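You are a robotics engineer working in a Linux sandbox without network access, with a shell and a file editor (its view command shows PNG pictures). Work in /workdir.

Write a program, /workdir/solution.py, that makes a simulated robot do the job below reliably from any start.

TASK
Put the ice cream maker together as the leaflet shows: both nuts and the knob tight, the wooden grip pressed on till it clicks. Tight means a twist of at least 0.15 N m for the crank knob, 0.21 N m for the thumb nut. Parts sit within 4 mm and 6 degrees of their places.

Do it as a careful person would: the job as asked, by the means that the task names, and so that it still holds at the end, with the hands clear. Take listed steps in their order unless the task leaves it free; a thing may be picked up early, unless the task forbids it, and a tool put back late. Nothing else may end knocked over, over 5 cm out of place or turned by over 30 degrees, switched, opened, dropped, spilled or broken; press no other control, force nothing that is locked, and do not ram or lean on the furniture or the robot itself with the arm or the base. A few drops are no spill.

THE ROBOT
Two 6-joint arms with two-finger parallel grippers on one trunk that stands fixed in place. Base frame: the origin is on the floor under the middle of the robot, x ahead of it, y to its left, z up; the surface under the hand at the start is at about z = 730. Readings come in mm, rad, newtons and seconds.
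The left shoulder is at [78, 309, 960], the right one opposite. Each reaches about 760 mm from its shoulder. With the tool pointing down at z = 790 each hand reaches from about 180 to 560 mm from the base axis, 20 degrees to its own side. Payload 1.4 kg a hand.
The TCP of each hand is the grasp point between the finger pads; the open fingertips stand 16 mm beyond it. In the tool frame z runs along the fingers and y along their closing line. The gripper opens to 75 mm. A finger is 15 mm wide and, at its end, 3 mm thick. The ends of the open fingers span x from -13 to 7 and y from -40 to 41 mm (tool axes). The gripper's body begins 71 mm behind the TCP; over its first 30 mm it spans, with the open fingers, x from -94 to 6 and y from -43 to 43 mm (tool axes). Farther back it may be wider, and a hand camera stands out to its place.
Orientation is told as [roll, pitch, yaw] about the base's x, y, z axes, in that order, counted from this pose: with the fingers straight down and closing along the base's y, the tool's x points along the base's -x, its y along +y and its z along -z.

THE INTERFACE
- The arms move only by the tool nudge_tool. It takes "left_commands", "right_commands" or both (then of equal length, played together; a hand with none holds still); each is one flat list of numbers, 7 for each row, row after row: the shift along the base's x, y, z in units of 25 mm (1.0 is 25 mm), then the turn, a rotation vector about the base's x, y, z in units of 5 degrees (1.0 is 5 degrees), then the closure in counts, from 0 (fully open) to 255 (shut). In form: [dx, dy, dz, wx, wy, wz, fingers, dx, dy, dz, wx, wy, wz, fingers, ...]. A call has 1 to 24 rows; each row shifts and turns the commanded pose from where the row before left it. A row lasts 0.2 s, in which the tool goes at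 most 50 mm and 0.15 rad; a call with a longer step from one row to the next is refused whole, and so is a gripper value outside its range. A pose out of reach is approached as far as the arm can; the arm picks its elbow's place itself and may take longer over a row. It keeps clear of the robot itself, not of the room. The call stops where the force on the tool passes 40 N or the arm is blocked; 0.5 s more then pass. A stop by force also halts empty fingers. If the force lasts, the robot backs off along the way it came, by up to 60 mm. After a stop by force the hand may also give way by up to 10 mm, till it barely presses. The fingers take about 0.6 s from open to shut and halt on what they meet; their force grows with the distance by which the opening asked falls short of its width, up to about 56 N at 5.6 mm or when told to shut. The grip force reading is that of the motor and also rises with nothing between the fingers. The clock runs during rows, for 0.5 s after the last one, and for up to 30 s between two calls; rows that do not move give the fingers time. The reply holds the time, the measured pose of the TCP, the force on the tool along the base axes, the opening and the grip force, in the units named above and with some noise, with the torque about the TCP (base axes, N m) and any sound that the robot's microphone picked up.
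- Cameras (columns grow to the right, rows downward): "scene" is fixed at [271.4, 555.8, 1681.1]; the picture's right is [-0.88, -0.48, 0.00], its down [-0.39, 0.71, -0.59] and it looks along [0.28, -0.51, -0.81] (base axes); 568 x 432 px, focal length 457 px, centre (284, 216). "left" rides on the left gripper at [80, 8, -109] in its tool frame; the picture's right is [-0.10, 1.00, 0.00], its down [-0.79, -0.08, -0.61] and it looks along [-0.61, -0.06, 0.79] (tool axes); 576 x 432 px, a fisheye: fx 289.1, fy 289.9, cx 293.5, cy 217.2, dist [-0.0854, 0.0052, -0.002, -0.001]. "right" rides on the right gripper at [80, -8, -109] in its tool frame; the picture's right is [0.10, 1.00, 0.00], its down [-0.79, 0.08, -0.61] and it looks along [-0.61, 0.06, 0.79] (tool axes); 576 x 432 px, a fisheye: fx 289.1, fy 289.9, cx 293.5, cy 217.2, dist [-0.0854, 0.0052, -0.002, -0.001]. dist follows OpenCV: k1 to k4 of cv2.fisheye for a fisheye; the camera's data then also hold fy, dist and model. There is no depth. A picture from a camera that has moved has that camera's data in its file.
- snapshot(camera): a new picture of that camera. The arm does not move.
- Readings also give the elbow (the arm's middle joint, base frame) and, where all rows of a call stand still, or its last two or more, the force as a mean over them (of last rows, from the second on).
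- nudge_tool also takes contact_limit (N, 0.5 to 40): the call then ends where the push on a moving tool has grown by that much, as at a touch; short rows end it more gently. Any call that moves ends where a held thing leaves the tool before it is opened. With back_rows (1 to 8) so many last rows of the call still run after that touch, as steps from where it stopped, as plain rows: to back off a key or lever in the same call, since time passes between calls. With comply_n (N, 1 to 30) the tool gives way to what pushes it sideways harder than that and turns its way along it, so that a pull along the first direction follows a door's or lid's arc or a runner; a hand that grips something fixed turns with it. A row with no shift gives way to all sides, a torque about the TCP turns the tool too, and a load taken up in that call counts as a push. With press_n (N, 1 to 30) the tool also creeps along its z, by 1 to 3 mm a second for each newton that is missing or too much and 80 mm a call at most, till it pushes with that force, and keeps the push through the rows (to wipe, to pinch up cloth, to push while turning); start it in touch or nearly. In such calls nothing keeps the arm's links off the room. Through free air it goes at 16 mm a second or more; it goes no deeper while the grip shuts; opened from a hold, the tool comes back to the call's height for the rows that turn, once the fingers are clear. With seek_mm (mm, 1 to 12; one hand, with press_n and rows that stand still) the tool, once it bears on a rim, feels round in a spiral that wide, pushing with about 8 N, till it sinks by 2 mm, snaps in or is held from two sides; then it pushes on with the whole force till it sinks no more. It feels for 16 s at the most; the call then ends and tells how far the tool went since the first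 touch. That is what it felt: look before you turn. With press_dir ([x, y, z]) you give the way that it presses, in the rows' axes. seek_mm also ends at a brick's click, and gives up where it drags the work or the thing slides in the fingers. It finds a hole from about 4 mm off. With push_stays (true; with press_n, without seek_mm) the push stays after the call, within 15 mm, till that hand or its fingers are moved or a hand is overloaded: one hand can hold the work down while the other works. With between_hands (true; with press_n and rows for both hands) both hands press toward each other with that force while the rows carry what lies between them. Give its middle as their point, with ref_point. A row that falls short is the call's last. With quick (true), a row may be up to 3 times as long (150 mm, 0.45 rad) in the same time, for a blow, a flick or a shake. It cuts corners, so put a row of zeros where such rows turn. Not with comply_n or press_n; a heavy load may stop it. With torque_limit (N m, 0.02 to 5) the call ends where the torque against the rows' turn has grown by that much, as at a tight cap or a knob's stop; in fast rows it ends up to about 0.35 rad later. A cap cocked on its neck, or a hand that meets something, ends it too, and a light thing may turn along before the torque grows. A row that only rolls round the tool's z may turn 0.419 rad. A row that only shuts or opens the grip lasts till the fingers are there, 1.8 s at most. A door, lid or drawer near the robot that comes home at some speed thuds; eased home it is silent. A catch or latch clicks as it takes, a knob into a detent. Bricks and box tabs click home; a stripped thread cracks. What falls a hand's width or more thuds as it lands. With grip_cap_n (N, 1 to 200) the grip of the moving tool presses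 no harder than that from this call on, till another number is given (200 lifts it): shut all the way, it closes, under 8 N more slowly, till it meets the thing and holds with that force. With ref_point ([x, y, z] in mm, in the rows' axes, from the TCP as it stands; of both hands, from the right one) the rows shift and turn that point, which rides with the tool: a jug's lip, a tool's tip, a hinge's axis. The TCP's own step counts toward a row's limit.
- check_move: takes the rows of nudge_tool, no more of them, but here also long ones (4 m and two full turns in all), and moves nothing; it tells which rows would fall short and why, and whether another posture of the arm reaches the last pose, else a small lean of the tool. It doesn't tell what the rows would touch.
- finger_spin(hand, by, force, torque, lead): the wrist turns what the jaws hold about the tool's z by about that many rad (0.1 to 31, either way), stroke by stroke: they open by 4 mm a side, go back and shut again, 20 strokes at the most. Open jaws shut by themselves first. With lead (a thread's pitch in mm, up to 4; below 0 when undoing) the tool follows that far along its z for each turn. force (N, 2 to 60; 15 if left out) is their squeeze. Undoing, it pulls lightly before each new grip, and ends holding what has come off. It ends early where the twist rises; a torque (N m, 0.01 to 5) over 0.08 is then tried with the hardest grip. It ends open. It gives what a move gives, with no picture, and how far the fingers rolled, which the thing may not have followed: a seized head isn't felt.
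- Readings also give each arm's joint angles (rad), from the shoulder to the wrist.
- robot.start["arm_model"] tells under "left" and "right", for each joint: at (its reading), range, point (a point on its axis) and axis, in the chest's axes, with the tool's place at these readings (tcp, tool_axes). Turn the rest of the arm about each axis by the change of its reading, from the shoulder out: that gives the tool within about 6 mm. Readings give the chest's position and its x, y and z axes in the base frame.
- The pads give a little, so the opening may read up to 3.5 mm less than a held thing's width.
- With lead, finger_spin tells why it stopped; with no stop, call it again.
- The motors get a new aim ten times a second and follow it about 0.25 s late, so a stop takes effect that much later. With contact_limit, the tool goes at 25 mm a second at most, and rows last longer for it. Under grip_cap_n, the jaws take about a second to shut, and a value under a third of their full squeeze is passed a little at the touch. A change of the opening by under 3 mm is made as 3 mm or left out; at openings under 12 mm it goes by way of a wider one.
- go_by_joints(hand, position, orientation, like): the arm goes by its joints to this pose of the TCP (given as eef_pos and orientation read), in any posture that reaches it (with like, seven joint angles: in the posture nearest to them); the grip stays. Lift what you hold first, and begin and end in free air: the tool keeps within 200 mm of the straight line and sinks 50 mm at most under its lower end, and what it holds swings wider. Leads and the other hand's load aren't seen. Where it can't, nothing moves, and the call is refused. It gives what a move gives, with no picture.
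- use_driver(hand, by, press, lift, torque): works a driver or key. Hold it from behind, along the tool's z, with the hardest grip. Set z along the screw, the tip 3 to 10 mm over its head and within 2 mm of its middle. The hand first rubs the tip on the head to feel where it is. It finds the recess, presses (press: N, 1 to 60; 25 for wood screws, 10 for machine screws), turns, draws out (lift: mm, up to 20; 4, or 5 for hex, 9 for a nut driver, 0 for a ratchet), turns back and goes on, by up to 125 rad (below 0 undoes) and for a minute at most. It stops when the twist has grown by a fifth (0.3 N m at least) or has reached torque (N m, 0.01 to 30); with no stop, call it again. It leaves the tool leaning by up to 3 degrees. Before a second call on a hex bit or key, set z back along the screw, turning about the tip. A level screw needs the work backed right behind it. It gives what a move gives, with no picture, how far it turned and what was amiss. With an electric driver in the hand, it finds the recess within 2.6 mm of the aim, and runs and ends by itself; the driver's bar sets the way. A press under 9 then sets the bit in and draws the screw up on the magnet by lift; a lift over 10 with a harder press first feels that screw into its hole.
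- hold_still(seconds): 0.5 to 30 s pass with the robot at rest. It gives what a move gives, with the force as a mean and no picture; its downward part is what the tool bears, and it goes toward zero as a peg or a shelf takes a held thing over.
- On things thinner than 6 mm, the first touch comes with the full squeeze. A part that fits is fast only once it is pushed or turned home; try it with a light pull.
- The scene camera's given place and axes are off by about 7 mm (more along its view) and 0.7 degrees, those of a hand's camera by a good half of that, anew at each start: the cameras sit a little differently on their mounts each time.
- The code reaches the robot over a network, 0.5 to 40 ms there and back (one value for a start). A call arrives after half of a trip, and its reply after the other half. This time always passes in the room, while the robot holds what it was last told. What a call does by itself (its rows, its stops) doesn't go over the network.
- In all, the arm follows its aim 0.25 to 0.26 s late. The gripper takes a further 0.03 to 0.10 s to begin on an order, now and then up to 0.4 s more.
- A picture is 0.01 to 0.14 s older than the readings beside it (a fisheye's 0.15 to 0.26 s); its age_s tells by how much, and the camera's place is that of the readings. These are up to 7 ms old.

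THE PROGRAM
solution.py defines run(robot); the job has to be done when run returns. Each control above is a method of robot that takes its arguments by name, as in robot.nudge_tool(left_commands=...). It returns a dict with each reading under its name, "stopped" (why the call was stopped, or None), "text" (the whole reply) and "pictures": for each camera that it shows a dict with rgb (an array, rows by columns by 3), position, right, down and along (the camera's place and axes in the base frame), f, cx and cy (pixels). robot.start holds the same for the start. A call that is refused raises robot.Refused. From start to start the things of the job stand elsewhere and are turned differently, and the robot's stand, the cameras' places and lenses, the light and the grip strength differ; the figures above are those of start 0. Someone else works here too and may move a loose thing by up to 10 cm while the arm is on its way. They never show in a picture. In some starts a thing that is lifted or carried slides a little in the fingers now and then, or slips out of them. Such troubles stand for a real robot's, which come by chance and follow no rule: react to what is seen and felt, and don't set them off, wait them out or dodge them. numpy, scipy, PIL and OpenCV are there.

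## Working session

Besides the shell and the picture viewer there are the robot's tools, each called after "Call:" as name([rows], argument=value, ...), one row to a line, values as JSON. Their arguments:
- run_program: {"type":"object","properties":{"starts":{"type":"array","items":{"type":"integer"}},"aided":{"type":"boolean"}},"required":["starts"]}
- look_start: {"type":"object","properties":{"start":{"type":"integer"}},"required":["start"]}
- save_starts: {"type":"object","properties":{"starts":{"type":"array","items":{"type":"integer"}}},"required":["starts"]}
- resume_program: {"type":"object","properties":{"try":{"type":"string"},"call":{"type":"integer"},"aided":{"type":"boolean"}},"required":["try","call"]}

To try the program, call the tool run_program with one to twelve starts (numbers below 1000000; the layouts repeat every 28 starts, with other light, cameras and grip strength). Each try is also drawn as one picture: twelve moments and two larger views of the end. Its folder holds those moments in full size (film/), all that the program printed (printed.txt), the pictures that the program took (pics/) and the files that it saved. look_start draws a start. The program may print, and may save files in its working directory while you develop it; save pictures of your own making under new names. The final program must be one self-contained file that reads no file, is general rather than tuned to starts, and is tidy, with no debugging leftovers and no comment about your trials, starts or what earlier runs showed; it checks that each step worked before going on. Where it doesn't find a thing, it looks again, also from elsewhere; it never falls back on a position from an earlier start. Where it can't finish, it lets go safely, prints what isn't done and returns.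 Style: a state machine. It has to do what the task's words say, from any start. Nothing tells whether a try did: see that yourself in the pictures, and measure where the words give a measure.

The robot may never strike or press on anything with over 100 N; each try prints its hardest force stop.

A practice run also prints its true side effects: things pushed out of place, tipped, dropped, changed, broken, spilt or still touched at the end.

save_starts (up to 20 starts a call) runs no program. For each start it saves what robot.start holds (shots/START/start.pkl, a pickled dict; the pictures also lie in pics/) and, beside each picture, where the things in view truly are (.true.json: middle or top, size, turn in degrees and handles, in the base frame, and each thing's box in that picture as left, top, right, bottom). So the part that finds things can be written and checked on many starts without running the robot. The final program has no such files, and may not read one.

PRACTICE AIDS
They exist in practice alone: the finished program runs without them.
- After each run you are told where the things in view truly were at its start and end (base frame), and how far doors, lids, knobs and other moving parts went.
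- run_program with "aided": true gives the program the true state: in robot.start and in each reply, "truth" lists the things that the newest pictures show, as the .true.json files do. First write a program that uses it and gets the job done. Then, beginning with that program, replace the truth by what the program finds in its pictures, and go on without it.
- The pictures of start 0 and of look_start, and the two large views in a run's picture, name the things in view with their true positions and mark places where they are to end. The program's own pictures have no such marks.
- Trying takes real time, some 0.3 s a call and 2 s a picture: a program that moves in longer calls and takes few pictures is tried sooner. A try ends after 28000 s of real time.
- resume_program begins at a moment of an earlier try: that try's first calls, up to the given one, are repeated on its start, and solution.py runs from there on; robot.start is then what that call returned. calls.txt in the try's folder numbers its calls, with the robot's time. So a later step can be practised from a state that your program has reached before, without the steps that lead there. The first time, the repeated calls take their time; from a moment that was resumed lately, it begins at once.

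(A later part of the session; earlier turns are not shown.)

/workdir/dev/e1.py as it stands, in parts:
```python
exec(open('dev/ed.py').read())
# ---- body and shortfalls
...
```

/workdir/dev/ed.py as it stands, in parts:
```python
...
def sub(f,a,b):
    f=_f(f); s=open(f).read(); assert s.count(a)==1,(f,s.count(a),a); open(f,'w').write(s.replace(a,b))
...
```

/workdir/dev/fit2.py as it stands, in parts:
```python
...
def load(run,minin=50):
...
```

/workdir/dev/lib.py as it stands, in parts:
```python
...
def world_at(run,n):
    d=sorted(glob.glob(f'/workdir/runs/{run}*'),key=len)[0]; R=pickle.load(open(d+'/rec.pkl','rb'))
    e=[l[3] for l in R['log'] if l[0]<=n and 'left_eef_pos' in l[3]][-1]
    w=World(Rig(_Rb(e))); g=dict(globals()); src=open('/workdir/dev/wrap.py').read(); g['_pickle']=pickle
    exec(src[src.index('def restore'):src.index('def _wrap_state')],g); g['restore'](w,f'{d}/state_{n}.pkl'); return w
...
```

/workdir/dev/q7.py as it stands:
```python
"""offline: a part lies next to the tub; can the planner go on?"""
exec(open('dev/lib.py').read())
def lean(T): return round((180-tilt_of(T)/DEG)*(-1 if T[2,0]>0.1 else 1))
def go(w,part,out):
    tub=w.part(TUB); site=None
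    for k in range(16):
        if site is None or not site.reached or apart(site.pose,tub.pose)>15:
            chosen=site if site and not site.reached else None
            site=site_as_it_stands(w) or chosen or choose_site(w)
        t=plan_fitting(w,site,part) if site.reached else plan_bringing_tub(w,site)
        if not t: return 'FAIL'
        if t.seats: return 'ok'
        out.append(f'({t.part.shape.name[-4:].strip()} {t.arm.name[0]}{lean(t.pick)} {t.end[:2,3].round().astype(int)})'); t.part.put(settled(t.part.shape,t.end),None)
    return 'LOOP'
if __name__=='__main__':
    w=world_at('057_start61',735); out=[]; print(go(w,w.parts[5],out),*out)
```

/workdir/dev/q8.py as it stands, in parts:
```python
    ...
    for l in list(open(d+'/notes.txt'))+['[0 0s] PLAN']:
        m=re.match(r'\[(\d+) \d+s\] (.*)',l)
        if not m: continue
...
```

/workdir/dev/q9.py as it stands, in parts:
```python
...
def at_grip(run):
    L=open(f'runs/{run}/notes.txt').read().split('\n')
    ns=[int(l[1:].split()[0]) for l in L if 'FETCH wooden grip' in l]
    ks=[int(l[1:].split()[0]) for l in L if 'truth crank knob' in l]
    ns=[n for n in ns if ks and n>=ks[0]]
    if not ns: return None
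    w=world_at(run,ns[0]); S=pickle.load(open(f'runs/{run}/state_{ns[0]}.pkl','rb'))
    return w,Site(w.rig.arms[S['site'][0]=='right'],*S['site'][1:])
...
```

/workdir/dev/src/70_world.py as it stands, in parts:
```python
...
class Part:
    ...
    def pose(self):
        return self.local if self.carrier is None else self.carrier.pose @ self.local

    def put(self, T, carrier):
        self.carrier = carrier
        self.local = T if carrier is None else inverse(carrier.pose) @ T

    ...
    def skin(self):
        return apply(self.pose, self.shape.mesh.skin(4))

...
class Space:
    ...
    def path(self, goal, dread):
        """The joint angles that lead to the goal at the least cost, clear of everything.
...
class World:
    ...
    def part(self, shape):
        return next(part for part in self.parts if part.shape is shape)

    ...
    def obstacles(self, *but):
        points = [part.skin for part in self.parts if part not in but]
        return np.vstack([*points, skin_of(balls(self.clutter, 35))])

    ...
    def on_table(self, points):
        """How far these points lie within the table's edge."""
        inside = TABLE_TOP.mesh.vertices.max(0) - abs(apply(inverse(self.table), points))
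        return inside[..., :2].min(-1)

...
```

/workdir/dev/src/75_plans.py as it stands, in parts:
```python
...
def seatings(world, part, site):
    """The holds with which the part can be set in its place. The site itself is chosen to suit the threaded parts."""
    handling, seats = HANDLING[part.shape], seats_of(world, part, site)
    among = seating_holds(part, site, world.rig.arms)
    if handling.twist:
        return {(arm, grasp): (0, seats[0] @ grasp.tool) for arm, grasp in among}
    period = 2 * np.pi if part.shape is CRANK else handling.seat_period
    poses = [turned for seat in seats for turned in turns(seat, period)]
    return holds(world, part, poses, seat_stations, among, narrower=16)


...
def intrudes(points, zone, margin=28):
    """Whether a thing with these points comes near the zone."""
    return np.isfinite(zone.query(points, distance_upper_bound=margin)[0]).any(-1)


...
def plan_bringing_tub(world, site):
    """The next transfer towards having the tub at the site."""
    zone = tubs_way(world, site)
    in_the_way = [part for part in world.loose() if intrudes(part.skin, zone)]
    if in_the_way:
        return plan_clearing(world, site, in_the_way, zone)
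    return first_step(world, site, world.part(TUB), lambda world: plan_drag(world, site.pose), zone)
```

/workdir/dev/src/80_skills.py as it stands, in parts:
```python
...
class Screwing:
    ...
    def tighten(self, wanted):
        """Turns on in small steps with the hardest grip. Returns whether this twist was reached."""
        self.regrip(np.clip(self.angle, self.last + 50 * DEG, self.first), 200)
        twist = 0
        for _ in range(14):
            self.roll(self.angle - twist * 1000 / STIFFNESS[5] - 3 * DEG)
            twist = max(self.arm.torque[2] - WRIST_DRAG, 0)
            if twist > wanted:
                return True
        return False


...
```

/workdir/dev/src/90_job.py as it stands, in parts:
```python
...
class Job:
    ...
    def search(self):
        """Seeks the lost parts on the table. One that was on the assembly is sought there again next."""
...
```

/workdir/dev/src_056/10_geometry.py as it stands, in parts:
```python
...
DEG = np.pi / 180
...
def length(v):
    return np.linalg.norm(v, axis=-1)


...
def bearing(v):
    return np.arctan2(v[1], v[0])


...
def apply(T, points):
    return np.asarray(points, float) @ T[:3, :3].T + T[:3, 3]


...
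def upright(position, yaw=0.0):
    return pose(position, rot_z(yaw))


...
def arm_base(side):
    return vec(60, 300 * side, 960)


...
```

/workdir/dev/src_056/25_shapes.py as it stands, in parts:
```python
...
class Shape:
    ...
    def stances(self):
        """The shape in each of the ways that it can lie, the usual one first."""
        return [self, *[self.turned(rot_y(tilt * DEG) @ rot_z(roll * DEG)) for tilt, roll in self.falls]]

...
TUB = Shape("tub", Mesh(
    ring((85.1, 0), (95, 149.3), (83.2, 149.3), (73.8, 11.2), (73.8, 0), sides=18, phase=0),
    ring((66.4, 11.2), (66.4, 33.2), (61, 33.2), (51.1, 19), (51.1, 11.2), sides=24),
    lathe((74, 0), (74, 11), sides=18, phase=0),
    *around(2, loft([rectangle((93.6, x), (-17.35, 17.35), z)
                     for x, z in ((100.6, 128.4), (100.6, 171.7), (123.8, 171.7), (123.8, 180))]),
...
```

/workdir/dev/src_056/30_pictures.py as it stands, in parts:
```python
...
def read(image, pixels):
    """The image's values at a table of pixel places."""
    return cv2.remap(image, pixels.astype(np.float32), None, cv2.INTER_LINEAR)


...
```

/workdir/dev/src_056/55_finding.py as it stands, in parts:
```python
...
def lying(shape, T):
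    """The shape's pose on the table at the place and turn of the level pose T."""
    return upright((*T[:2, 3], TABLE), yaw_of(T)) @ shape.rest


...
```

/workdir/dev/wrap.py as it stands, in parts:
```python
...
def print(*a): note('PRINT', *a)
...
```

View /workdir/v/a.png

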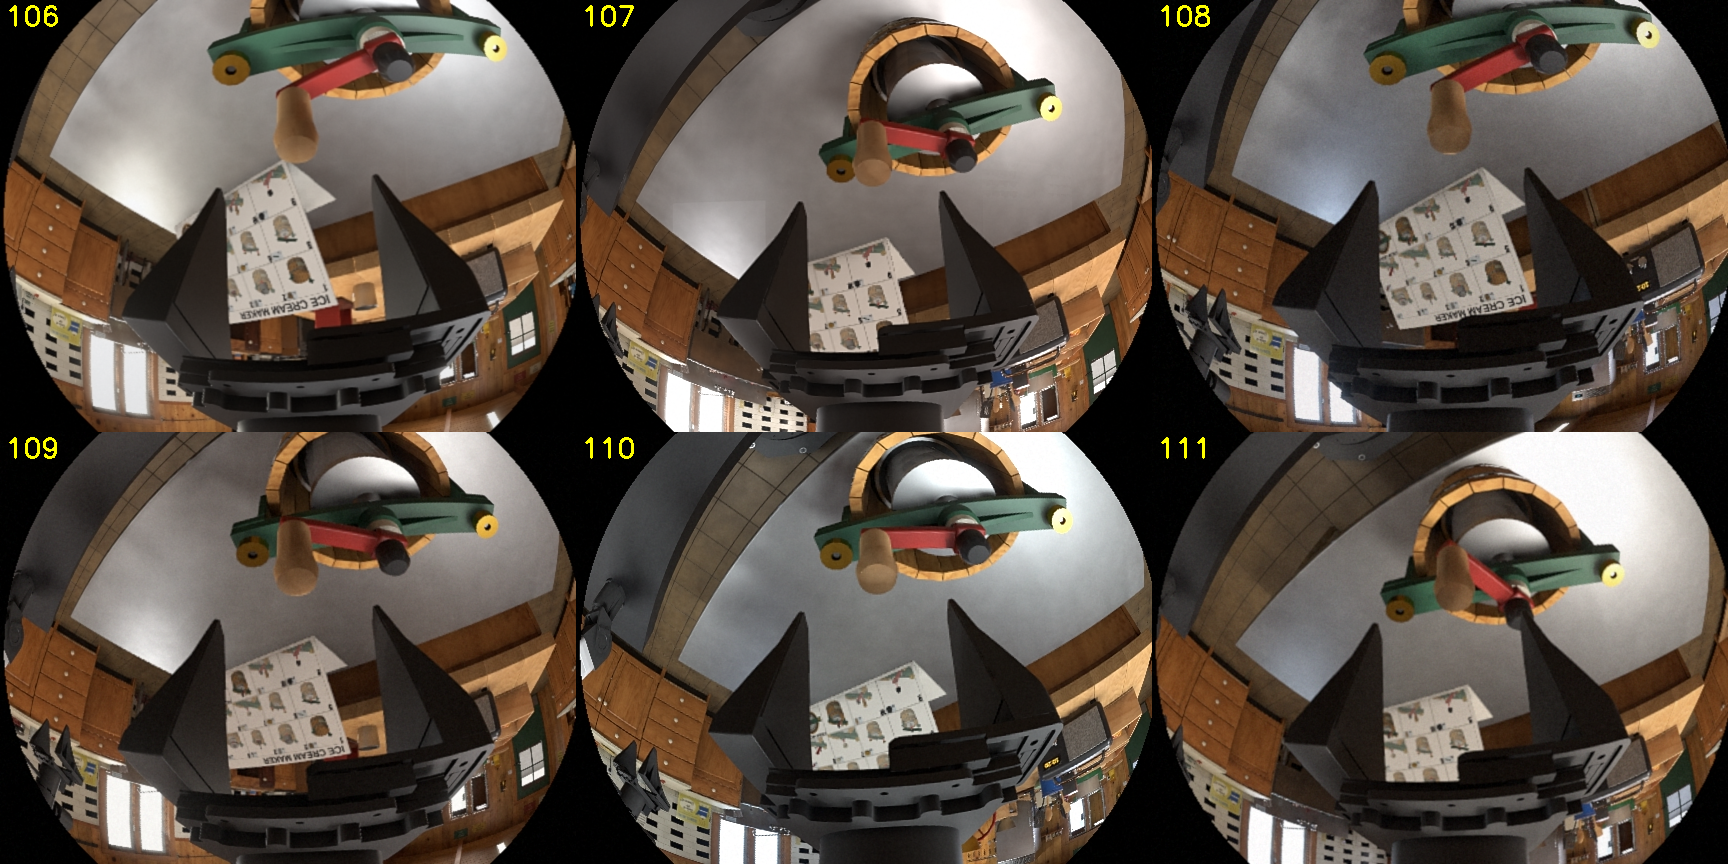

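View /workdir/runs/059_start111/film.png

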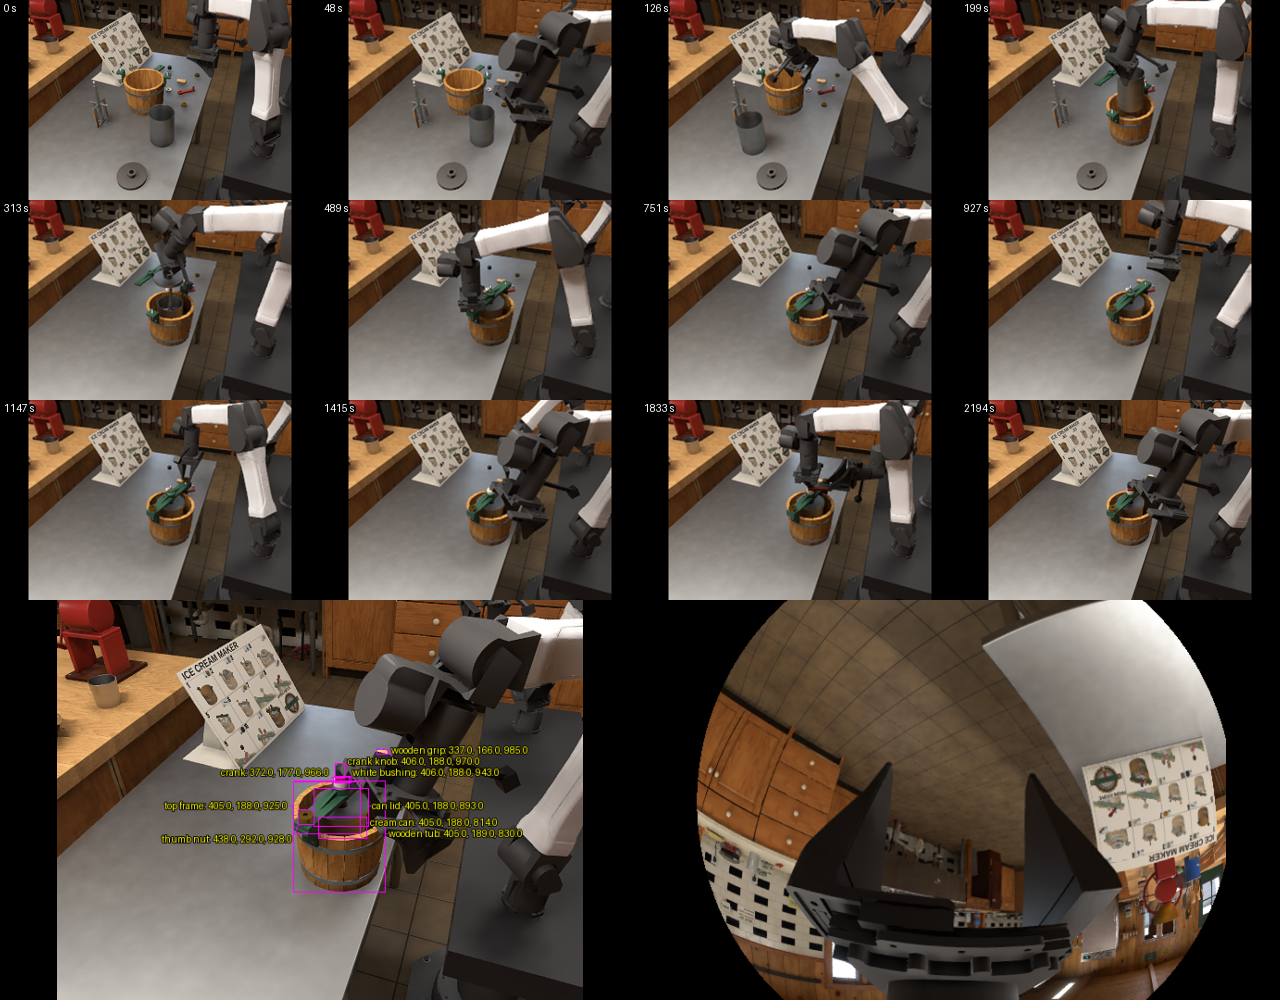

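```bash
cd /workdir; cp -r dev/src dev/src_059; cat dev/src/25_shapes.py; cat > dev/q10.py <<'EOF'
"""offline: the part that is due falls at a random place; can the planner go on?"""
exec(open('dev/q7.py').read().split("if __name__")[0])
import re
rng=np.random.default_rng(int(sys.argv[1]))
def stages(run):
    out=[]
    for l in open(f'runs/{run}/notes.txt'):
        m=re.match(r'\[(\d+) \d+s\] (.*)',l)
        if m and m[2].startswith('FETCH'): n=int(m[1])
        if m and m[2].startswith('INSERT'): out.append(n)
    return out
t0=time.time()
while time.time()-t0<float(sys.argv[2]):
    run=rng.choice([os.path.basename(d) for d in glob.glob('runs/05[67]_*')]); n=rng.choice(stages(run))
    w=world_at(run,n); S=pickle.load(open(f'runs/{run}/state_{n}.pkl','rb')); part=w.parts[S['part']]; tub=w.part(TUB)
    for k in range(2):
        w=world_at(run,n); part=w.parts[S['part']]; tub=w.part(TUB); home=part.pose[:3,3]
        i=rng.integers(len(part.shape.stances)); st=part.shape.stances[i]
        for _ in range(300):
            c=tub.pose[:3,3]+rng.uniform(0,0.7)**2*(home-tub.pose[:3,3])+rng.normal(0,75,3); T=lying(st,upright((*c[:2],0),rng.uniform(0,6.3)))
            P=apply(T,part.shape.mesh.skin(4))
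            if cKDTree(w.obstacles(part)).query(P)[0].min()>4 and length((P-tub.pose[:3,3])[:,:2]).min()>80 and w.on_table(P).min()>0: break
        part.put(T,None); out=[]; t1=time.time(); m=part.middle; d=m-tub.pose[:3,3]
        try: r=go(w,part,out)
        except Setback as e: r='SET '+str(e)
        print(r,run[2:3]+run[9:],n,part.shape.name[-6:],i,m[:2].round().astype(int),'r%.0f a%.0f'%(length(d[:2]),bearing(d)/DEG),'%.0fs'%(time.time()-t1),len(out),*(out[:6] if r!='ok' else []),flush=True)
        if r!='ok': pickle.dump((run,n,T),open(f'/tmp/fail_{run}_{n}_{k}.pkl','wb'))
EOF
rm -f /tmp/fail_*; python3 dev/q10.py 1 480 > /tmp/qa.txt 2>&1 & python3 dev/q10.py 2 480 > /tmp/qb.txt 2>&1; wait; cat /tmp/qa.txt /tmp/qb.txt | grep -c '^ok'; cat /tmp/qa.txt /tmp/qb.txt | grep -v '^ok' | cut -c1-220
```

```text
# ------------------------------------------------------------------ shapes

FINGER_SECTIONS = [(15.7, -5.8, 0, 2.85), (-10.7, -29.5, 0.9, 7.45),
                   (-49.2, -62, 3.25, 23.4), (-66, -90, 4, 23.5)]
PALM = Mesh(box((-94, 7), (-62, 62), (-80, -58)), box((-72, -14), (-30, 30), (-150, -80)))


@lru_cache(None)
def fingers(opening):
    return Mesh(*[loft([rectangle((back, 6), side * (opening / 2 + vec(inner, outer)), z)
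                        for z, back, inner, outer in FINGER_SECTIONS]) for side in (1, -1)])


def ring(*profile, **options):
    return lathe(*profile, hollow=True, **options)


def square(half, z):
    return rectangle((-half, half), (-half, half), z)


@dataclass(eq=False)
class Shape:
    """A kind of part, with its underside at z = 0.

    It looks the same after a turn by period, or after any turn if that is 0.
    It is searched for by its outline at the height level, and by its tint
    against the table: redness, blueness and brightness. On the table it lies
    in the pose rest, or after a fall at one of the pairs of tilt and roll in falls.
    """
    name: str
    mesh: Mesh
    period: float
    level: float
    tint: tuple
    rest: np.ndarray = field(default_factory=pose)
    falls: tuple = ()

    @cached_property
    def middle(self):
        return (self.mesh.vertices.min(0) + self.mesh.vertices.max(0)) / 2

    @cached_property
    def stances(self):
        """The shape in each of the ways that it can lie, the usual one first."""
        return [self, *[self.turned(rot_y(tilt * DEG) @ rot_z(roll * DEG)) for tilt, roll in self.falls]]

    def turned(self, rotation):
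        """The shape as it touches the table when so turned."""
        level = -((self.mesh.vertices - self.middle) @ rotation[2]).min()
        return replace(self, rest=pose(level * UP, rotation) @ pose(-self.middle), level=level,
                       period=self.period if rotation[2, 2] < -0.99 else 2 * np.pi)


STUD_X, CRANK_PIN_X = 108.0, 72.3

TUB = Shape("tub", Mesh(
    ring((85.1, 0), (95, 149.3), (83.2, 149.3), (73.8, 11.2), (73.8, 0), sides=18, phase=0),
    ring((66.4, 11.2), (66.4, 33.2), (61, 33.2), (51.1, 19), (51.1, 11.2), sides=24),
    lathe((74, 0), (74, 11), sides=18, phase=0),
    *around(2, loft([rectangle((93.6, x), (-17.35, 17.35), z)
                     for x, z in ((100.6, 128.4), (100.6, 171.7), (123.8, 171.7), (123.8, 180))]),
            lathe((4, 180), (4, 199.8), (2.8, 201), sides=16, x=STUD_X))), np.pi, 180, (-0.3, -0.15, -0.6))
CAN = Shape("can", Mesh(lathe((50, 0), (50, 145), (47.9, 145), (47.9, 2))), 0, 145, (0, 0, -0.5), falls=[(90, 0)])
DASHER = Shape("dasher", Mesh(
    lathe((9.6, 0), (9.6, 14.3), (6.8, 14.3), (6.8, 202.4), sides=20),
    loft([square(4.4, 202.4), square(4.4, 211.8), square(3.2, 215)]),
    lathe((2.7, 215), (2.7, 224), sides=12),
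    *around(4, box((6, 44.1), (-2.6, 2.6), (0, 5.3)), box((6, 44.1), (-2.6, 2.6), (105.2, 110.1))),
    *around(2, box((32.6, 44.1), (-2.55, 2.55), (5.3, 105.2)),
            box((-1.2, 1.2), (20.1, 29.85), (5.3, 105.2)))), np.pi, 110, (0, 0, -0.3),
    falls=[(90, 45), (90, -45)])
LID = Shape("lid", Mesh(ring((54, 0), (54, 11.8), (16, 11.8), (16, 28), (7.5, 28), (7.5, 0))),
            0, 13, (0, 0, 0))
FRAME = Shape("top frame", Mesh(
    ring((17.9, 9.4), (17.9, 24.5), (15, 27.7), (7.7, 27.7), (7.7, 9.4), sides=24),
    box((-123.9, 123.9), (-17.9, 17.9), (0, 9.4)),
    *around(2, loft([rectangle((17.5, x), (-2.8, 2.8), z) for x, z in ((80, 9.4), (17.6, 21.3))]),
            lathe((4.8, 9.3), (4.8, 9.5), sides=16, x=STUD_X))), np.pi, 9, (-0.35, -0.15, -0.6))
NUT = Shape("thumb nut", Mesh(ring((7.9, 0), (7.9, 5.2), (13.86, 5.2), (13.86, 14), (3.9, 14), (3.9, 0),
                                   sides=24)), 0, 13, (0.2, -0.7, -0.3), falls=[(90, 0), (179.9, 0)])
BUSHING = Shape("bushing", Mesh(ring((15.04, 0), (15.04, 8.9), (7.2, 8.9), (7.2, 0), sides=24)),
                0, 9, (0, -0.05, 0.3), falls=[(90, 0)])
CRANK = Shape("crank", Mesh(
    loft([square(11.45, 0), square(11.45, 11), square(4.8, 11), square(4.8, 0)], hollow=True),
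    box((11.45, 81.6), (-7.5, 7.5), (0, 8.7)),
    lathe((3.9, 8.7), (3.9, 34.2), (2.6, 35.5), sides=12, x=CRANK_PIN_X)), 2 * np.pi, 9, (0.65, 0, -0.8),
    falls=[(90, 86.8), (90, -86.8)])
KNOB = Shape("knob", Mesh(lathe((11.8, 0), (11.8, 14), (7.9, 19), sides=24)), 0, 13, (0, 0, -1.3),
             falls=[(90, 0), (128, 0), (179.9, 0)])
GRIP = Shape("wooden grip", Mesh(lathe((4.5, 28), (4.5, 0), (11, 0), (11, 28), (13, 40), (11, 49), (6.5, 52),
                                       sides=24)), 2 * np.pi, 13, (0.2, -0.3, -0.1),
             pose((-26, 0, 11), rot_y(87 * DEG)))
TABLE_TOP = Shape("table", Mesh(box((-347, 347), (-598, 598), (-1, 0))), np.pi, 0, (0, 0, 0))
6
Traceback (most recent call last):
  File "/workdir/dev/q10.py", line 24, in <module>
    try: r=go(w,part,out)
           ~~^^^^^^^^^^^^
  File "<string>", line 10, in go
  File "/workdir/dev/src/75_plans.py", line 215, in plan_fitting
    return first_step(world, site, part, plan, zone)
  File "/workdir/dev/src/75_plans.py", line 175, in first_step
    transfers = plan(world)
  File "/workdir/dev/src/75_plans.py", line 210, in plan
    picks, drops = picks_at(world, part, part.pose), seatings(world, part, site)
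                   ~~~~~~~~^^^^^^^^^^^^^^^^^^^^^^^^
  File "/workdir/dev/src/75_plans.py", line 67, in picks_at
    handling = HANDLING[part.shape]
               ~~~~~~~~^^^^^^^^^^^^
KeyError: Shape(name='thumb nut', mesh=<__main__.Mesh object at 0x7f8c5aafc5a0>, period=0, level=np.float64(7.023972638592363), tint=(0.2, -0.7, -0.3), rest=array([[-1.  ,  0.  ,  0.  , -0.01],
       [ 0.  ,  1.  ,  0.  ,  0.  ],
       [-0.  ,  0.  , -1.  , 14.02],
       [ 0.  ,  0.  ,  0.  ,  1.  ]]), falls=[(90, 0), (179.9, 0)])
Traceback (most recent call last):
  File "/workdir/dev/q10.py", line 24, in <module>
    try: r=go(w,part,out)
           ~~^^^^^^^^^^^^
  File "<string>", line 10, in go
  File "/workdir/dev/src/75_plans.py", line 215, in plan_fitting
    return first_step(world, site, part, plan, zone)
  File "/workdir/dev/src/75_plans.py", line 175, in first_step
    transfers = plan(world)
  File "/workdir/dev/src/75_plans.py", line 210, in plan
    picks, drops = picks_at(world, part, part.pose), seatings(world, part, site)
                   ~~~~~~~~^^^^^^^^^^^^^^^^^^^^^^^^
  File "/workdir/dev/src/75_plans.py", line 67, in picks_at
    handling = HANDLING[part.shape]
               ~~~~~~~~^^^^^^^^^^^^
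KeyError: Shape(name='can', mesh=<__main__.Mesh object at 0x7fc55fc50e10>, period=6.283185307179586, level=np.float64(49.80973490458729), tint=(0, 0, -0.5), rest=array([[  0.  ,   0.  ,   1.  , -72.5 ],
       [  0.  ,   1.  ,   0.  ,   0.  ],
       [ -1.  ,   0.  ,   0.  ,  49.81],
       [  0.  ,   0.  ,   0.  ,   1.  ]]), falls=[(90, 0)])
```

```bash
cd /workdir; sed -i 's/i=rng.integers(len(part.shape.stances)); st=part.shape.stances\[i\]/i=rng.integers(len(part.shape.stances))/; s/T=lying(st,/T=lying(part.shape.stances[i],/' dev/q10.py; rm -f /tmp/fail_*; python3 dev/q10.py 1 450 > /tmp/qa.txt 2>&1 & python3 dev/q10.py 2 450 > /tmp/qb.txt 2>&1; wait; cat /tmp/qa.txt /tmp/qb.txt | grep -c '^ok'; cat /tmp/qa.txt /tmp/qb.txt | grep -v '^ok' | cut -c1-200
```

```text
332
FAIL 643 147 can 1 [559 337] r183 a28 1s 2 (tub l4 [300 235]) (tub l4 [273 277])
FAIL 760 774 crank 1 [196 154] r128 a-176 3s 2 (tub l4 [423 169]) (tub l4 [523 176])
FAIL 640 356 mb nut 1 [532 215] r151 a13 3s 1 (tub l4 [387 132])
FAIL 760 838 knob 1 [229  59] r139 a-133 2s 1 (tub l4 [391 235])
FAIL 762 211 can 1 [539 358] r280 a48 3s 2 (tub r4 [316 114]) (tub l4 [334 154])
LOOP 762 211 can 1 [557 284] r246 a33 14s 16 (tub l16 [282 224]) (tub l4 [285 124]) (tub l4 [325 159]) (tub r4 [281 136]) (tub l4 [325 159]) (tub r4 [281 136])
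LOOP 756 925 knob 2 [549 328] r168 a17 14s 16 (tub l4 [401 178]) (tub l4 [383 231]) (tub l4 [383 131]) (tub l4 [383 231]) (tub l4 [383 131]) (tub l4 [383 231])
FAIL 756 925 knob 2 [621 223] r239 a-13 0s 0
FAIL 640 177 can 1 [495  75] r151 a-44 2s 1 (lid l20 [580 500])
FAIL 768 183 can 1 [411 331] r149 a78 2s 3 (tub l16 [454 118]) (tub l30 [553 121]) (tub l30 [634  62])
FAIL 648 1327 crank 1 [415 197] r100 a15 3s 2 (tub l4 [293  75]) (tub r4 [319 -22])
LOOP 646 733 ushing 1 [253  84] r110 a-144 19s 16 (tub l4 [424 206]) (tub l4 [383 231]) (tub l15 [449 306]) (tub l4 [383 231]) (tub l15 [449 306]) (tub l4 [383 231])
FAIL 648 810 mb nut 2 [397 266] r130 a56 4s 3 (tub r15 [369  69]) (nut l-35 [417 334]) (tub l4 [325 159])
LOOP 644 872 crank 1 [251  54] r132 a-137 15s 16 (tub l4 [421 212]) (tub l4 [383 231]) (tub l15 [442 312]) (tub l4 [383 231]) (tub l15 [442 312]) (tub l4 [383 231])
FAIL 640 177 can 1 [598 114] r222 a-18 1s 1 (tub l16 [393 230])
FAIL 768 183 can 1 [566 231] r192 a14 1s 1 (tub l4 [383 136])
FAIL 647 777 knob 1 [246 251] r143 a163 3s 1 (tub l15 [466 182])
FAIL 758 187 dasher 1 [602 430] r289 a45 1s 1 (tub l16 [361 191])
```

```bash
cd /workdir; python3 - <<'EOF'
import glob,re
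for d in sorted(glob.glob('runs/0[45]*/notes.txt')):
    L=open(d).read().split('\n')
    if L and 'RESUME' in L[0]: continue
    fell=None; out=[]
    for l in L:
        if 'left the tool' in l and 'TEXT' in l or 'slid in' in l or 'slipped' in l: fell=l[1:].split()[0]
        if 'FETCH' in l: what=l.split('FETCH ')[1].split(' lean')[0]
        if 'PRINT lost' in l and fell:
            out.append(f"{l.split('lost ')[1].split(' (')[0][-6:]} {re.sub(r'[.]0','',l.split('true')[1])[:48]}"); fell=None
    if out: print(d[5:8],d[14:-10],*out)
EOF
cat /tmp/qa.txt /tmp/qb.txt | awk '{k=$4; if ($5=="nut"||$5=="grip") {k=$5; s=$6} else s=$5; n[k" "s]++; if ($1!="ok") f[k" "s]++} END {for (k in n) print k, n[k], f[k]+0}' | sort | tr '\n' ';'
```

```text
050 15  frame  ([397, -236, 744], 0)
055 47  frame  ([461, 419, 744], 0)
can 0 14 0;can 1 20 7;crank 0 8 0;crank 1 18 3;crank 2 14 0;dasher 0 14 0;dasher 1 16 1;dasher 2 18 0;frame 0 38 0;grip 0 28 0;knob 0 11 0;knob 1 10 2;knob 2 13 2;knob 3 6 0;lid 0 28 0;nut 0 14 0;nut 1 24 1;nut 2 32 1;ushing 0 13 0;ushing 1 11 1;
```

```bash
cd /workdir; python3 - <<'EOF'
import glob,re,pickle,numpy as np
TR={'can':'cream can','lid':'can lid','dasher':'dasher','top frame':'top frame','thumb nut':'thumb nut','bushing':'white bushing','crank':'crank','knob':'crank knob','wooden grip':'wooden grip'}
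nrun=0
for d in sorted(glob.glob('runs/0[45]*/notes.txt')):
    L=open(d).read().split('\n')
    if L and 'RESUME' in L[0]: continue
    nrun+=1; ev=[]; st=None
    for l in L:
        m=re.match(r'\[(\d+) \d+s\] (.*)',l)
        if not m: continue
        if m[2].startswith('FETCH'): what=m[2][6:].split(' lean')[0].rsplit(' ',1)[0]
        if m[2].split()[0] in('FETCH','INSERT','PUT_DOWN','DRAG','SCREW'): st=m[2].split()[0]
        if 'PRINT' in m[2] and re.search('left the tool|slid in|slipped',m[2]) and (not ev or int(m[1])-ev[-1][0]>25): ev.append((int(m[1]),what,st,'left' in m[2].split('(')[-1] or 'left the' in m[2]))
    if not ev: continue
    try: P=pickle.load(open(d[:-9]+'rec.pkl','rb'))['pics']
    except Exception: continue
    out=[]
    for n,what,st,gone in ev:
        T=[t for p in P if n<p['n']<n+75 for t in p['truth'] or [] if t['name']==TR[what]]
        T={tuple(np.round(np.array(t['centre'])/40)):t for t in T}
        out.append(f"{what[-5:]} {st[:3]}{'!' if gone else ''} "+'/'.join(f"{t['centre'][0]:.0f},{t['centre'][1]:.0f},{t['centre'][2]:.0f} t{t.get('tilt')}" for t in list(T.values())[:2]))
    print(d[5:8],d[14:-10],' | '.join(out))
print(nrun)
EOF
```

```text
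044 11 crank FET! 479,-132,748 t0 | knob PUT! 398,-179,739 t0
044 19 crank FET! 407,34,748 t0 | crank FET! 494,-79,748 t0
044 5 b nut FET! 261,-59,737 t0/465,-319,737 t0 | b nut FET! 
050 15 frame FET 397,-236,744 t0 | b nut FET! 390,135,928 t0/485,-55,737 t0 | b nut FET! 390,135,928 t0/489,-18,737 t180
050 16 lid FET! 337,364,744 t0 | frame FET! 504,-240,744 t0
050 17 b nut FET! 399,75,737 t0/472,-166,737 t0 | b nut PUT! 300,137,928 t0/413,-166,737 t180
052 20 can PUT! 239,89,802 t0
053 22 b nut PUT! 316,-84,737 t180/352,100,928 t0
054 33 frame FET! 241,-120,744 t0
054 35 crank FET! 376,-25,748 t0
054 37 frame FET! 423,2,744 t0
055 47 frame FET 458,413,784 t2/461,419,744 t0
056 48 frame FET! 595,-162,744 t0 | b nut INS! 365,255,928 t0/475,181,737 t180
057 61 b nut INS! 307,171,737 t180/465,-319,737 t0
057 62 knob PUT! 318,420,742 t90
60
```

```bash
cd /workdir; python3 - <<'EOF'
exec(open('dev/ed.py').read())
sub('75','''        return {(arm, grasp): (0, seats[0] @ grasp.tool) for arm, grasp in among}
''','''        seat = upright(seats[0][:3, 3], bearing(seats[0][:3, 3] - arm_base(site.arm.side)))
        return {(arm, grasp): (0, seat @ grasp.tool) for arm, grasp in among}
''')
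sub('75','''    """The next transfer towards having the tub at the site."""''','''    """The next transfer towards having the tub at the site. Fallen parts are set up before it comes."""''')
sub('75','''if intrudes(part.skin, zone)]
    if in_the_way:''','''if part.has_fallen or intrudes(part.skin, zone)]
    if in_the_way:''')
sub('80','''            if twist > wanted:
                return True
''','''            if twist > wanted:
                print(f"The {self.part.shape.name} is tight with {twist:.2f} N m.")
                return True
''')
EOF
grep -l Traceback runs/0[45]*/notes.txt; cat dev/src/30_pictures.py dev/src/40_fitting.py dev/src/55_finding.py
```

```text
# ---------------------------------------------------------------- pictures

class Lens:
    """The fisheye of a hand camera."""

    def __init__(self, shot):
        self.focus = 1.001 * vec(shot["f"], shot["fy"])
        self.centre = vec(shot["cx"] + 0.6, shot["cy"] + 0.5)
        self.size = shot["rgb"].shape[:2]
        self.terms = [*np.array(shot["dist"])[::-1], 1.0]

    def bend(self, angle):
        return angle * np.polyval(np.array(self.terms, angle.dtype), angle * angle)

    def project(self, points):
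        radius = np.hypot(points[..., 0], points[..., 1]) + 1e-9
        scale = self.bend(np.minimum(np.arctan2(radius, points[..., 2]), 1.6)) / radius
        return points[..., :2] * scale[..., None] * self.focus + self.centre

    def rays(self, pixels):
        plane = (pixels - self.centre) / self.focus
        angles = np.linspace(0, 1.6, 2000)
        angle = np.interp(length(plane), self.bend(angles), angles)[..., None]
        return np.concatenate([unit(plane) * np.sin(angle), np.cos(angle)], -1)

    def covers(self, pixels):
        inside = (pixels > 3) & (pixels < vec(*self.size[::-1]) - 4)
        return inside.all(-1) & (length(pixels - self.centre) < 278)


def read(image, pixels):
    """The image's values at a table of pixel places."""
    return cv2.remap(image, pixels.astype(np.float32), None, cv2.INTER_LINEAR)


def grain_of(image):
    """The edges as vectors of twice their angle, of a length that levels off at 1."""
    dx, dy = (cv2.Scharr(image, -1, *way, scale=1 / 32) for way in ((1, 0), (0, 1)))
    channels = np.ones(3, np.float32)
    a, b = (dx * dx - dy * dy) @ channels, 2 * (dx * dy) @ channels
    return np.stack([a, b], -1) / (np.hypot(a, b) + 4.0 ** 2)[..., None]


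def doubled(normals):
    return np.stack([normals[..., 0] ** 2 - normals[..., 1] ** 2,
                     2 * normals[..., 0] * normals[..., 1]], -1)


@dataclass(eq=False)
class Picture:
    rgb: np.ndarray
    lens: Lens
    side: int
    joints: np.ndarray
    opening: float
    tool: np.ndarray
    camera: np.ndarray

    @cached_property
    def tones(self):
        """The colours, smoothed and with the dark ones spread out."""
        return cv2.GaussianBlur(255 * (self.rgb.astype(np.float32) / 255 + 0.02) ** 0.65, (0, 0), 0.7)

    @cached_property
    def grain(self):
        return grain_of(self.tones)

    @cached_property
    def tints(self):
        """Redness, blueness and brightness against the bright, grey table top."""
        red, green, blue = cv2.split(np.log(self.tones))
        tints = np.dstack([red - green, blue - green, green]) / 0.65
        sample = tints[::4, ::4].reshape(-1, 3)
        grey = sample[(length(sample[:, :2]) < 0.25) & (sample[:, 2] > np.percentile(sample[:, 2], 65))]
        return tints - np.median(grey if len(grey) else sample, 0)

    @property
    def eye(self):
        return self.camera[:3, 3]

    def project(self, points):
        return self.lens.project(apply(inverse(self.camera), points))

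    def hand(self, but=None):
        """The meshes of the hand that bears the camera, with their pose."""
        return [(mesh, self.tool) for mesh in (fingers(round(self.opening)), PALM) if mesh is not but]

    def mask(self, scenery, margin):
        """The pixels that show neither the hand nor the scenery."""
        mask = np.zeros(self.lens.size, np.uint8)
        cv2.circle(mask, np.intp(self.lens.centre), 280, 1, -1)
        shares = np.linspace(0, 1, 4, endpoint=False)[:, None]
        for mesh, T in [*scenery, *self.hand()]:
            corners = mesh.corners[mesh.facing(apply(inverse(T), self.eye)) & mesh.real][:, :, None]
            rims = corners + shares * (np.roll(corners, 1, 1) - corners)
            rims = self.project(apply(T, rims.reshape(len(corners), -1, 3)))
            for rim in rims[self.lens.covers(rims).any(1)]:
                cv2.fillPoly(mask, [np.int32(rim.round())], 0)
        return cv2.erode(mask, np.ones((2 * margin + 1,) * 2), borderValue=0)

    def sees(self, points, scenery):
        """Which points are in the picture and hidden by no (mesh, pose) of the scenery."""
        seen = self.lens.covers(self.project(points))
        for mesh, T in scenery:
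            local = inverse(T)
            seen[seen] = ~mesh.hides(apply(local, self.eye), apply(local, points[seen]))
        return seen


# ------------------------------------------------- fitting meshes to pictures

def spread(shift=0.0, rise=0.0, tilt=0.0, spin=0.0):
    """The covariance of a pose, from mm and degrees."""
    return np.diag((vec(shift, shift, rise, tilt * DEG, tilt * DEG, spin * DEG) + 1e-5) ** 2)


def play(T, pivot, shifts, turns):
    """The covariance of the pose T from mm along, and degrees about, the axes of the pose pivot."""
    axes, none = pivot[:3, :3], np.zeros((3, 3))
    root = np.block([[axes * shifts, skew(pivot[:3, 3] - T[:3, 3]) @ axes * turns * DEG],
                     [none, axes * turns * DEG]])
    return root @ root.T + spread()


@dataclass
class Fit:
    pose: np.ndarray
    support: float = 0.0
    count: float = 0.0
    covariance: np.ndarray = None


class Trace:
    """The outline of a mesh in one picture, and how it moves with the mesh's pose."""

    def __init__(self, mesh, T, picture, scenery, most):
        self.picture = picture
        eye = apply(inverse(T), picture.eye)
        points, directions = mesh.outline(eye, 0.008, most)
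        keep = ~mesh.hides(eye, points)
        points, directions = apply(T, points[keep]), directions[keep] @ T[:3, :3].T
        sight = points - picture.eye
        aside = 0.008 * length(sight)[:, None] * unit(np.cross(sight, directions))
        keep = picture.sees(np.vstack([points + aside, points - aside]), scenery).reshape(2, -1).all(0)
        self.points, directions = points[keep], directions[keep]
        self.pixels = picture.project(self.points)
        flow = np.stack([picture.project(self.points + 0.01 * axis) - self.pixels
                         for axis in np.eye(3)], -1) / 0.01
        self.normals = unit(np.einsum("nij,nj->ni", flow, directions))[:, ::-1] * (1, -1)
        self.flow = np.concatenate([flow, -flow @ skew(self.points - T[:3, 3])], -1)
        self.rates = np.einsum("ni,nij->nj", self.normals, self.flow)

    @property
    def shares(self):
        """What each point counts for. Edges that coincide in the picture count once."""
        return 1 / cKDTree(self.pixels).query_ball_point(self.pixels, 1.2, return_length=True)

    def supports(self, changes, blur):
        """How well the outline lies on edges after each of these changes of the pose."""
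        grain = cv2.GaussianBlur(self.picture.grain, (0, 0), blur)
        pixels = self.pixels + (changes @ self.flow.reshape(-1, 6).T).reshape(len(changes), -1, 2)
        return np.einsum("kni,ni->k", read(grain, pixels), doubled(self.normals))

    def peaks(self, reach):
        """The places of the edges across the outline, and their strengths."""
        steps = np.arange(-reach - 1, reach + 1.01, 0.5)
        across = self.pixels[:, None] + steps[:, None] * self.normals[:, None]
        along = self.normals[:, None, ::-1] * (1, -1)
        strips = [read(self.picture.tones, across + k * along) for k in (-1.2, 0, 1.2)]
        mean = sum(strips) / 3
        slope = length(mean[:, 2:] - mean[:, :-2])
        askew = length(strips[2] - strips[0])[:, 2:-2] / 2.4
        before, here, after = slope[:, :-2], slope[:, 1:-1], slope[:, 2:]
        places = steps[2:-2] + 0.25 * (after - before) / np.maximum(2 * here - before - after, 1e-6)
        peak = (here > before) & (here >= after)
        return np.where(peak, places, 99), peak * here ** 2 / (here ** 2 + 4.0 ** 2 + 6 * askew ** 2)


def traces_of(mesh, T, pictures, scenery, most):
    traces = [Trace(mesh, T, picture, [*scenery, *picture.hand(but=mesh)], most)
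              for picture in pictures]
    return [trace for trace in traces if len(trace.pixels) > 3]


def refine(mesh, prior, T, doubt, pictures, scenery, reaches=(4, 2.5, 2)):
    """Draws the mesh's outline onto the nearest edges, from the pose T on."""
    stiffness, result = np.linalg.inv(doubt), Fit(prior, covariance=doubt)
    for reach in reaches:
        traces = traces_of(mesh, T, pictures, scenery, 700)
        if not traces:
            break
        places, strengths = map(np.vstack, zip(*[trace.peaks(reach) for trace in traces]))
        rates, rows = np.vstack([trace.rates for trace in traces]), np.arange(len(places))
        gone, change = np.concatenate(difference(T, prior)), np.zeros(6)
        for width in np.geomspace(reach / 2, max(reach / 4, 0.6), 6):
            misses = places - (rates @ change)[:, None]
            likely = strengths * np.exp(-0.5 * (misses / width) ** 2)
            best = likely.argmax(1)
            weighted = rates.T * likely[rows, best]
            information = stiffness + weighted @ rates
            change = np.linalg.solve(information, weighted @ places[rows, best] - stiffness @ gone)
        T = moved(T, change[:3], change[3:])
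        shares = np.concatenate([trace.shares for trace in traces])
        result = Fit(T, np.average(likely.max(1), weights=shares), shares.sum(), np.linalg.inv(information))
    return result


def fit(mesh, prior, doubt, pictures, scenery=()):
    """The pose near the prior, within the covariance doubt, that suits the pictures best."""
    traces = traces_of(mesh, prior, pictures, scenery, 250)
    if not traces:
        return Fit(prior, covariance=doubt)
    draws = np.random.default_rng(0).normal(size=(1000, 6)) @ np.linalg.cholesky(doubt).T
    changes = draws * np.linspace(0, 1.6, 1000)[:, None]
    for blur, share in ((2.2, 0.3), (1.5, 0.12)):
        best = np.argsort(-sum(trace.supports(changes, blur) for trace in traces))[:20]
        changes = np.vstack([changes[best], changes[best].repeat(25, 0) + share * draws[:500]])
    scores = sum(trace.supports(changes, 1.0) for trace in traces)
    rates = np.vstack([trace.rates for trace in traces])
    results = []
    while len(results) < 3 and np.isfinite(scores.max()):
        change = changes[scores.argmax()]
        start = moved(prior, change[:3], change[3:])
        results.append(refine(mesh, prior, start, doubt, pictures, scenery))
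        scores[np.abs((changes - change) @ rates.T).mean(1) < 2] = -np.inf
    return max(results, key=lambda result: result.support)


# ----------------------------------------------------------------- finding

def lying(shape, T):
    """The shape's pose on the table at the place and turn of the level pose T."""
    return upright((*T[:2, 3], TABLE), yaw_of(T)) @ shape.rest


def stance_of(shape, T):
    """The one of the shape's stances that is nearest to the pose T."""
    ups = np.array(turns(T, shape.period))[:, 2, :3]
    return max(shape.stances, key=lambda stance: (ups @ stance.rest[2, :3]).max())


def settled(shape, T):
    """The pose in which the shape comes to lie on the table from the pose T."""
    stance = stance_of(shape, T)
    rest = lying(stance, upright((0, 0, 0), bearing(T[:3, 2 if tilt_of(stance.rest) > 0 else 0])))
    return moved(rest, (apply(T, shape.middle) - apply(rest, shape.middle)) * (1, 1, 0))


def views_of(shape, T, pictures, scenery, most):
    """The nearest pictures that show a good share of the shape."""
    points = apply(T, shape.mesh.vertices[::len(shape.mesh.vertices) // 20 + 1])
    near = sorted(pictures, key=lambda picture: length(picture.eye - apply(T, shape.middle)))
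    good = (picture for picture in near if picture.sees(points, [*scenery, *picture.hand()]).mean() > 0.5)
    return list(itertools.islice(good, most))


class Overview:
    """Pictures laid onto level planes over a patch of the room, and merged."""

    def __init__(self, pictures, scenery, low, high, step=2.0):
        self.pictures, self.low, self.step = pictures, vec(*low), step
        self.size = 8 * np.ceil((vec(*high) - low) / step / 8).astype(int)
        self.masks = [picture.mask(scenery, 3) for picture in pictures]

    @lru_cache(3)
    def layer(self, level):
        """The edges, the tints and the weight of the pictures at this height over the table."""
        cells = np.stack(np.meshgrid(*map(np.arange, self.size // 8)), -1) * 8 + 3.5
        points = np.dstack([self.low + cells * self.step, np.full(cells.shape[:2], TABLE + level)])
        sums = np.zeros((*self.size[::-1], 6), np.float32)
        for picture, mask in zip(self.pictures, self.masks):
            distance = length(points - picture.eye)
            weight = (picture.eye[2] - TABLE - level) / distance * (400 / distance) ** 2
            pixels, weight = (cv2.resize(table.astype(np.float32), self.size)
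                              for table in (picture.project(points), np.maximum(weight, 0)))
            weight *= read(mask, pixels)
            layers = np.dstack([grain_of(read(picture.tones, pixels)), read(picture.tints, pixels),
                                np.ones_like(weight)])
            sums += layers * weight[..., None]
        return sums[..., :2] / (sums[..., 5:] + 0.05), sums[..., 2:5] / (sums[..., 5:] + 1e-6)

    def footprint(self, shape, yaw):
        """The shape from above, down to its level."""
        corners = apply(upright((0, 0, 0), yaw) @ shape.rest, shape.mesh.corners)
        upward = shape.mesh.normals @ shape.rest[2, :3] > 0.1
        half = int(length(corners[..., :2]).max() / self.step) + 4
        image = np.zeros((3 * (2 * half + 1),) * 2, np.uint8)
        for face in corners[upward & (corners[..., 2].max(1) > shape.level - 3)]:
            cv2.fillPoly(image, [np.int32((3 * (face[:, :2] / self.step + half) + 1).round())], 255)
        return cv2.resize(image, None, fx=1 / 3, fy=1 / 3, interpolation=cv2.INTER_AREA) / np.float32(255)

    def candidates(self, shape, count):
        """The poses at which the edges and the tint suit the shape best."""
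        grain, tints = self.layer(shape.level)
        planes = cv2.split(cv2.GaussianBlur(grain, (0, 0), 1.0))
        suits = np.exp(-0.5 * length((tints - shape.tint) / (0.2, 0.25, 0.7)) ** 2).astype(np.float32)
        radius = length(apply(shape.rest, shape.mesh.vertices)[:, :2]).max()
        yaws = np.arange(0, shape.period + 1e-6, min(3 * self.step / radius, 0.25))
        best, best_yaw = np.zeros((2, *suits.shape), np.float32)
        for yaw in yaws:
            footprint = self.footprint(shape, yaw)
            edges = grain_of(cv2.merge([10 * footprint] * 3))
            score = sum(cv2.filter2D(plane, -1, edge / length(edges).sum(), borderType=cv2.BORDER_CONSTANT)
                        for plane, edge in zip(planes, cv2.split(edges)))
            score *= 0.2 + cv2.filter2D(suits, -1, footprint / footprint.sum())
            best_yaw[score > best] = yaw
            best = np.maximum(best, score)
        for _ in range(count):
            row, column = np.unravel_index(best.argmax(), best.shape)
            yield best[row, column], upright((*self.low + vec(column, row) * self.step, TABLE), best_yaw[row, column])
            cv2.circle(best, (int(column), int(row)), int(15 / self.step) + 2, -1, -1)

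    def find(self, stances, scenery, taken):
        """The pose in one of these stances that fits best here, away from the places taken, or None."""
        best, best_merit = None, 0
        for shape in stances:
            usual, lies = shape is stances[0], abs(shape.rest[2, 2]) < 0.9
            for score, T in self.candidates(shape, 6 if usual else 20):
                if score < best_merit or score < 0.1:
                    break
                if any(length(T[:2, 3] - place[:2]) < 20 for place in taken):
                    continue
                views = views_of(shape, T @ shape.rest, self.pictures, scenery, 6)
                for turn in (0, np.pi) if lies else (0, np.pi / 2) if shape is DASHER else (0,):
                    guess = T @ pose(rotation=rot_z(turn)) @ shape.rest
                    result = fit(shape.mesh, guess, spread(2.5, 2.5, 0.3, 4 if usual else 10), views, scenery)
                    if result.support > 0.3 and score * result.support > best_merit:
                        best, best_merit = result.pose, score * result.support
        return best
```

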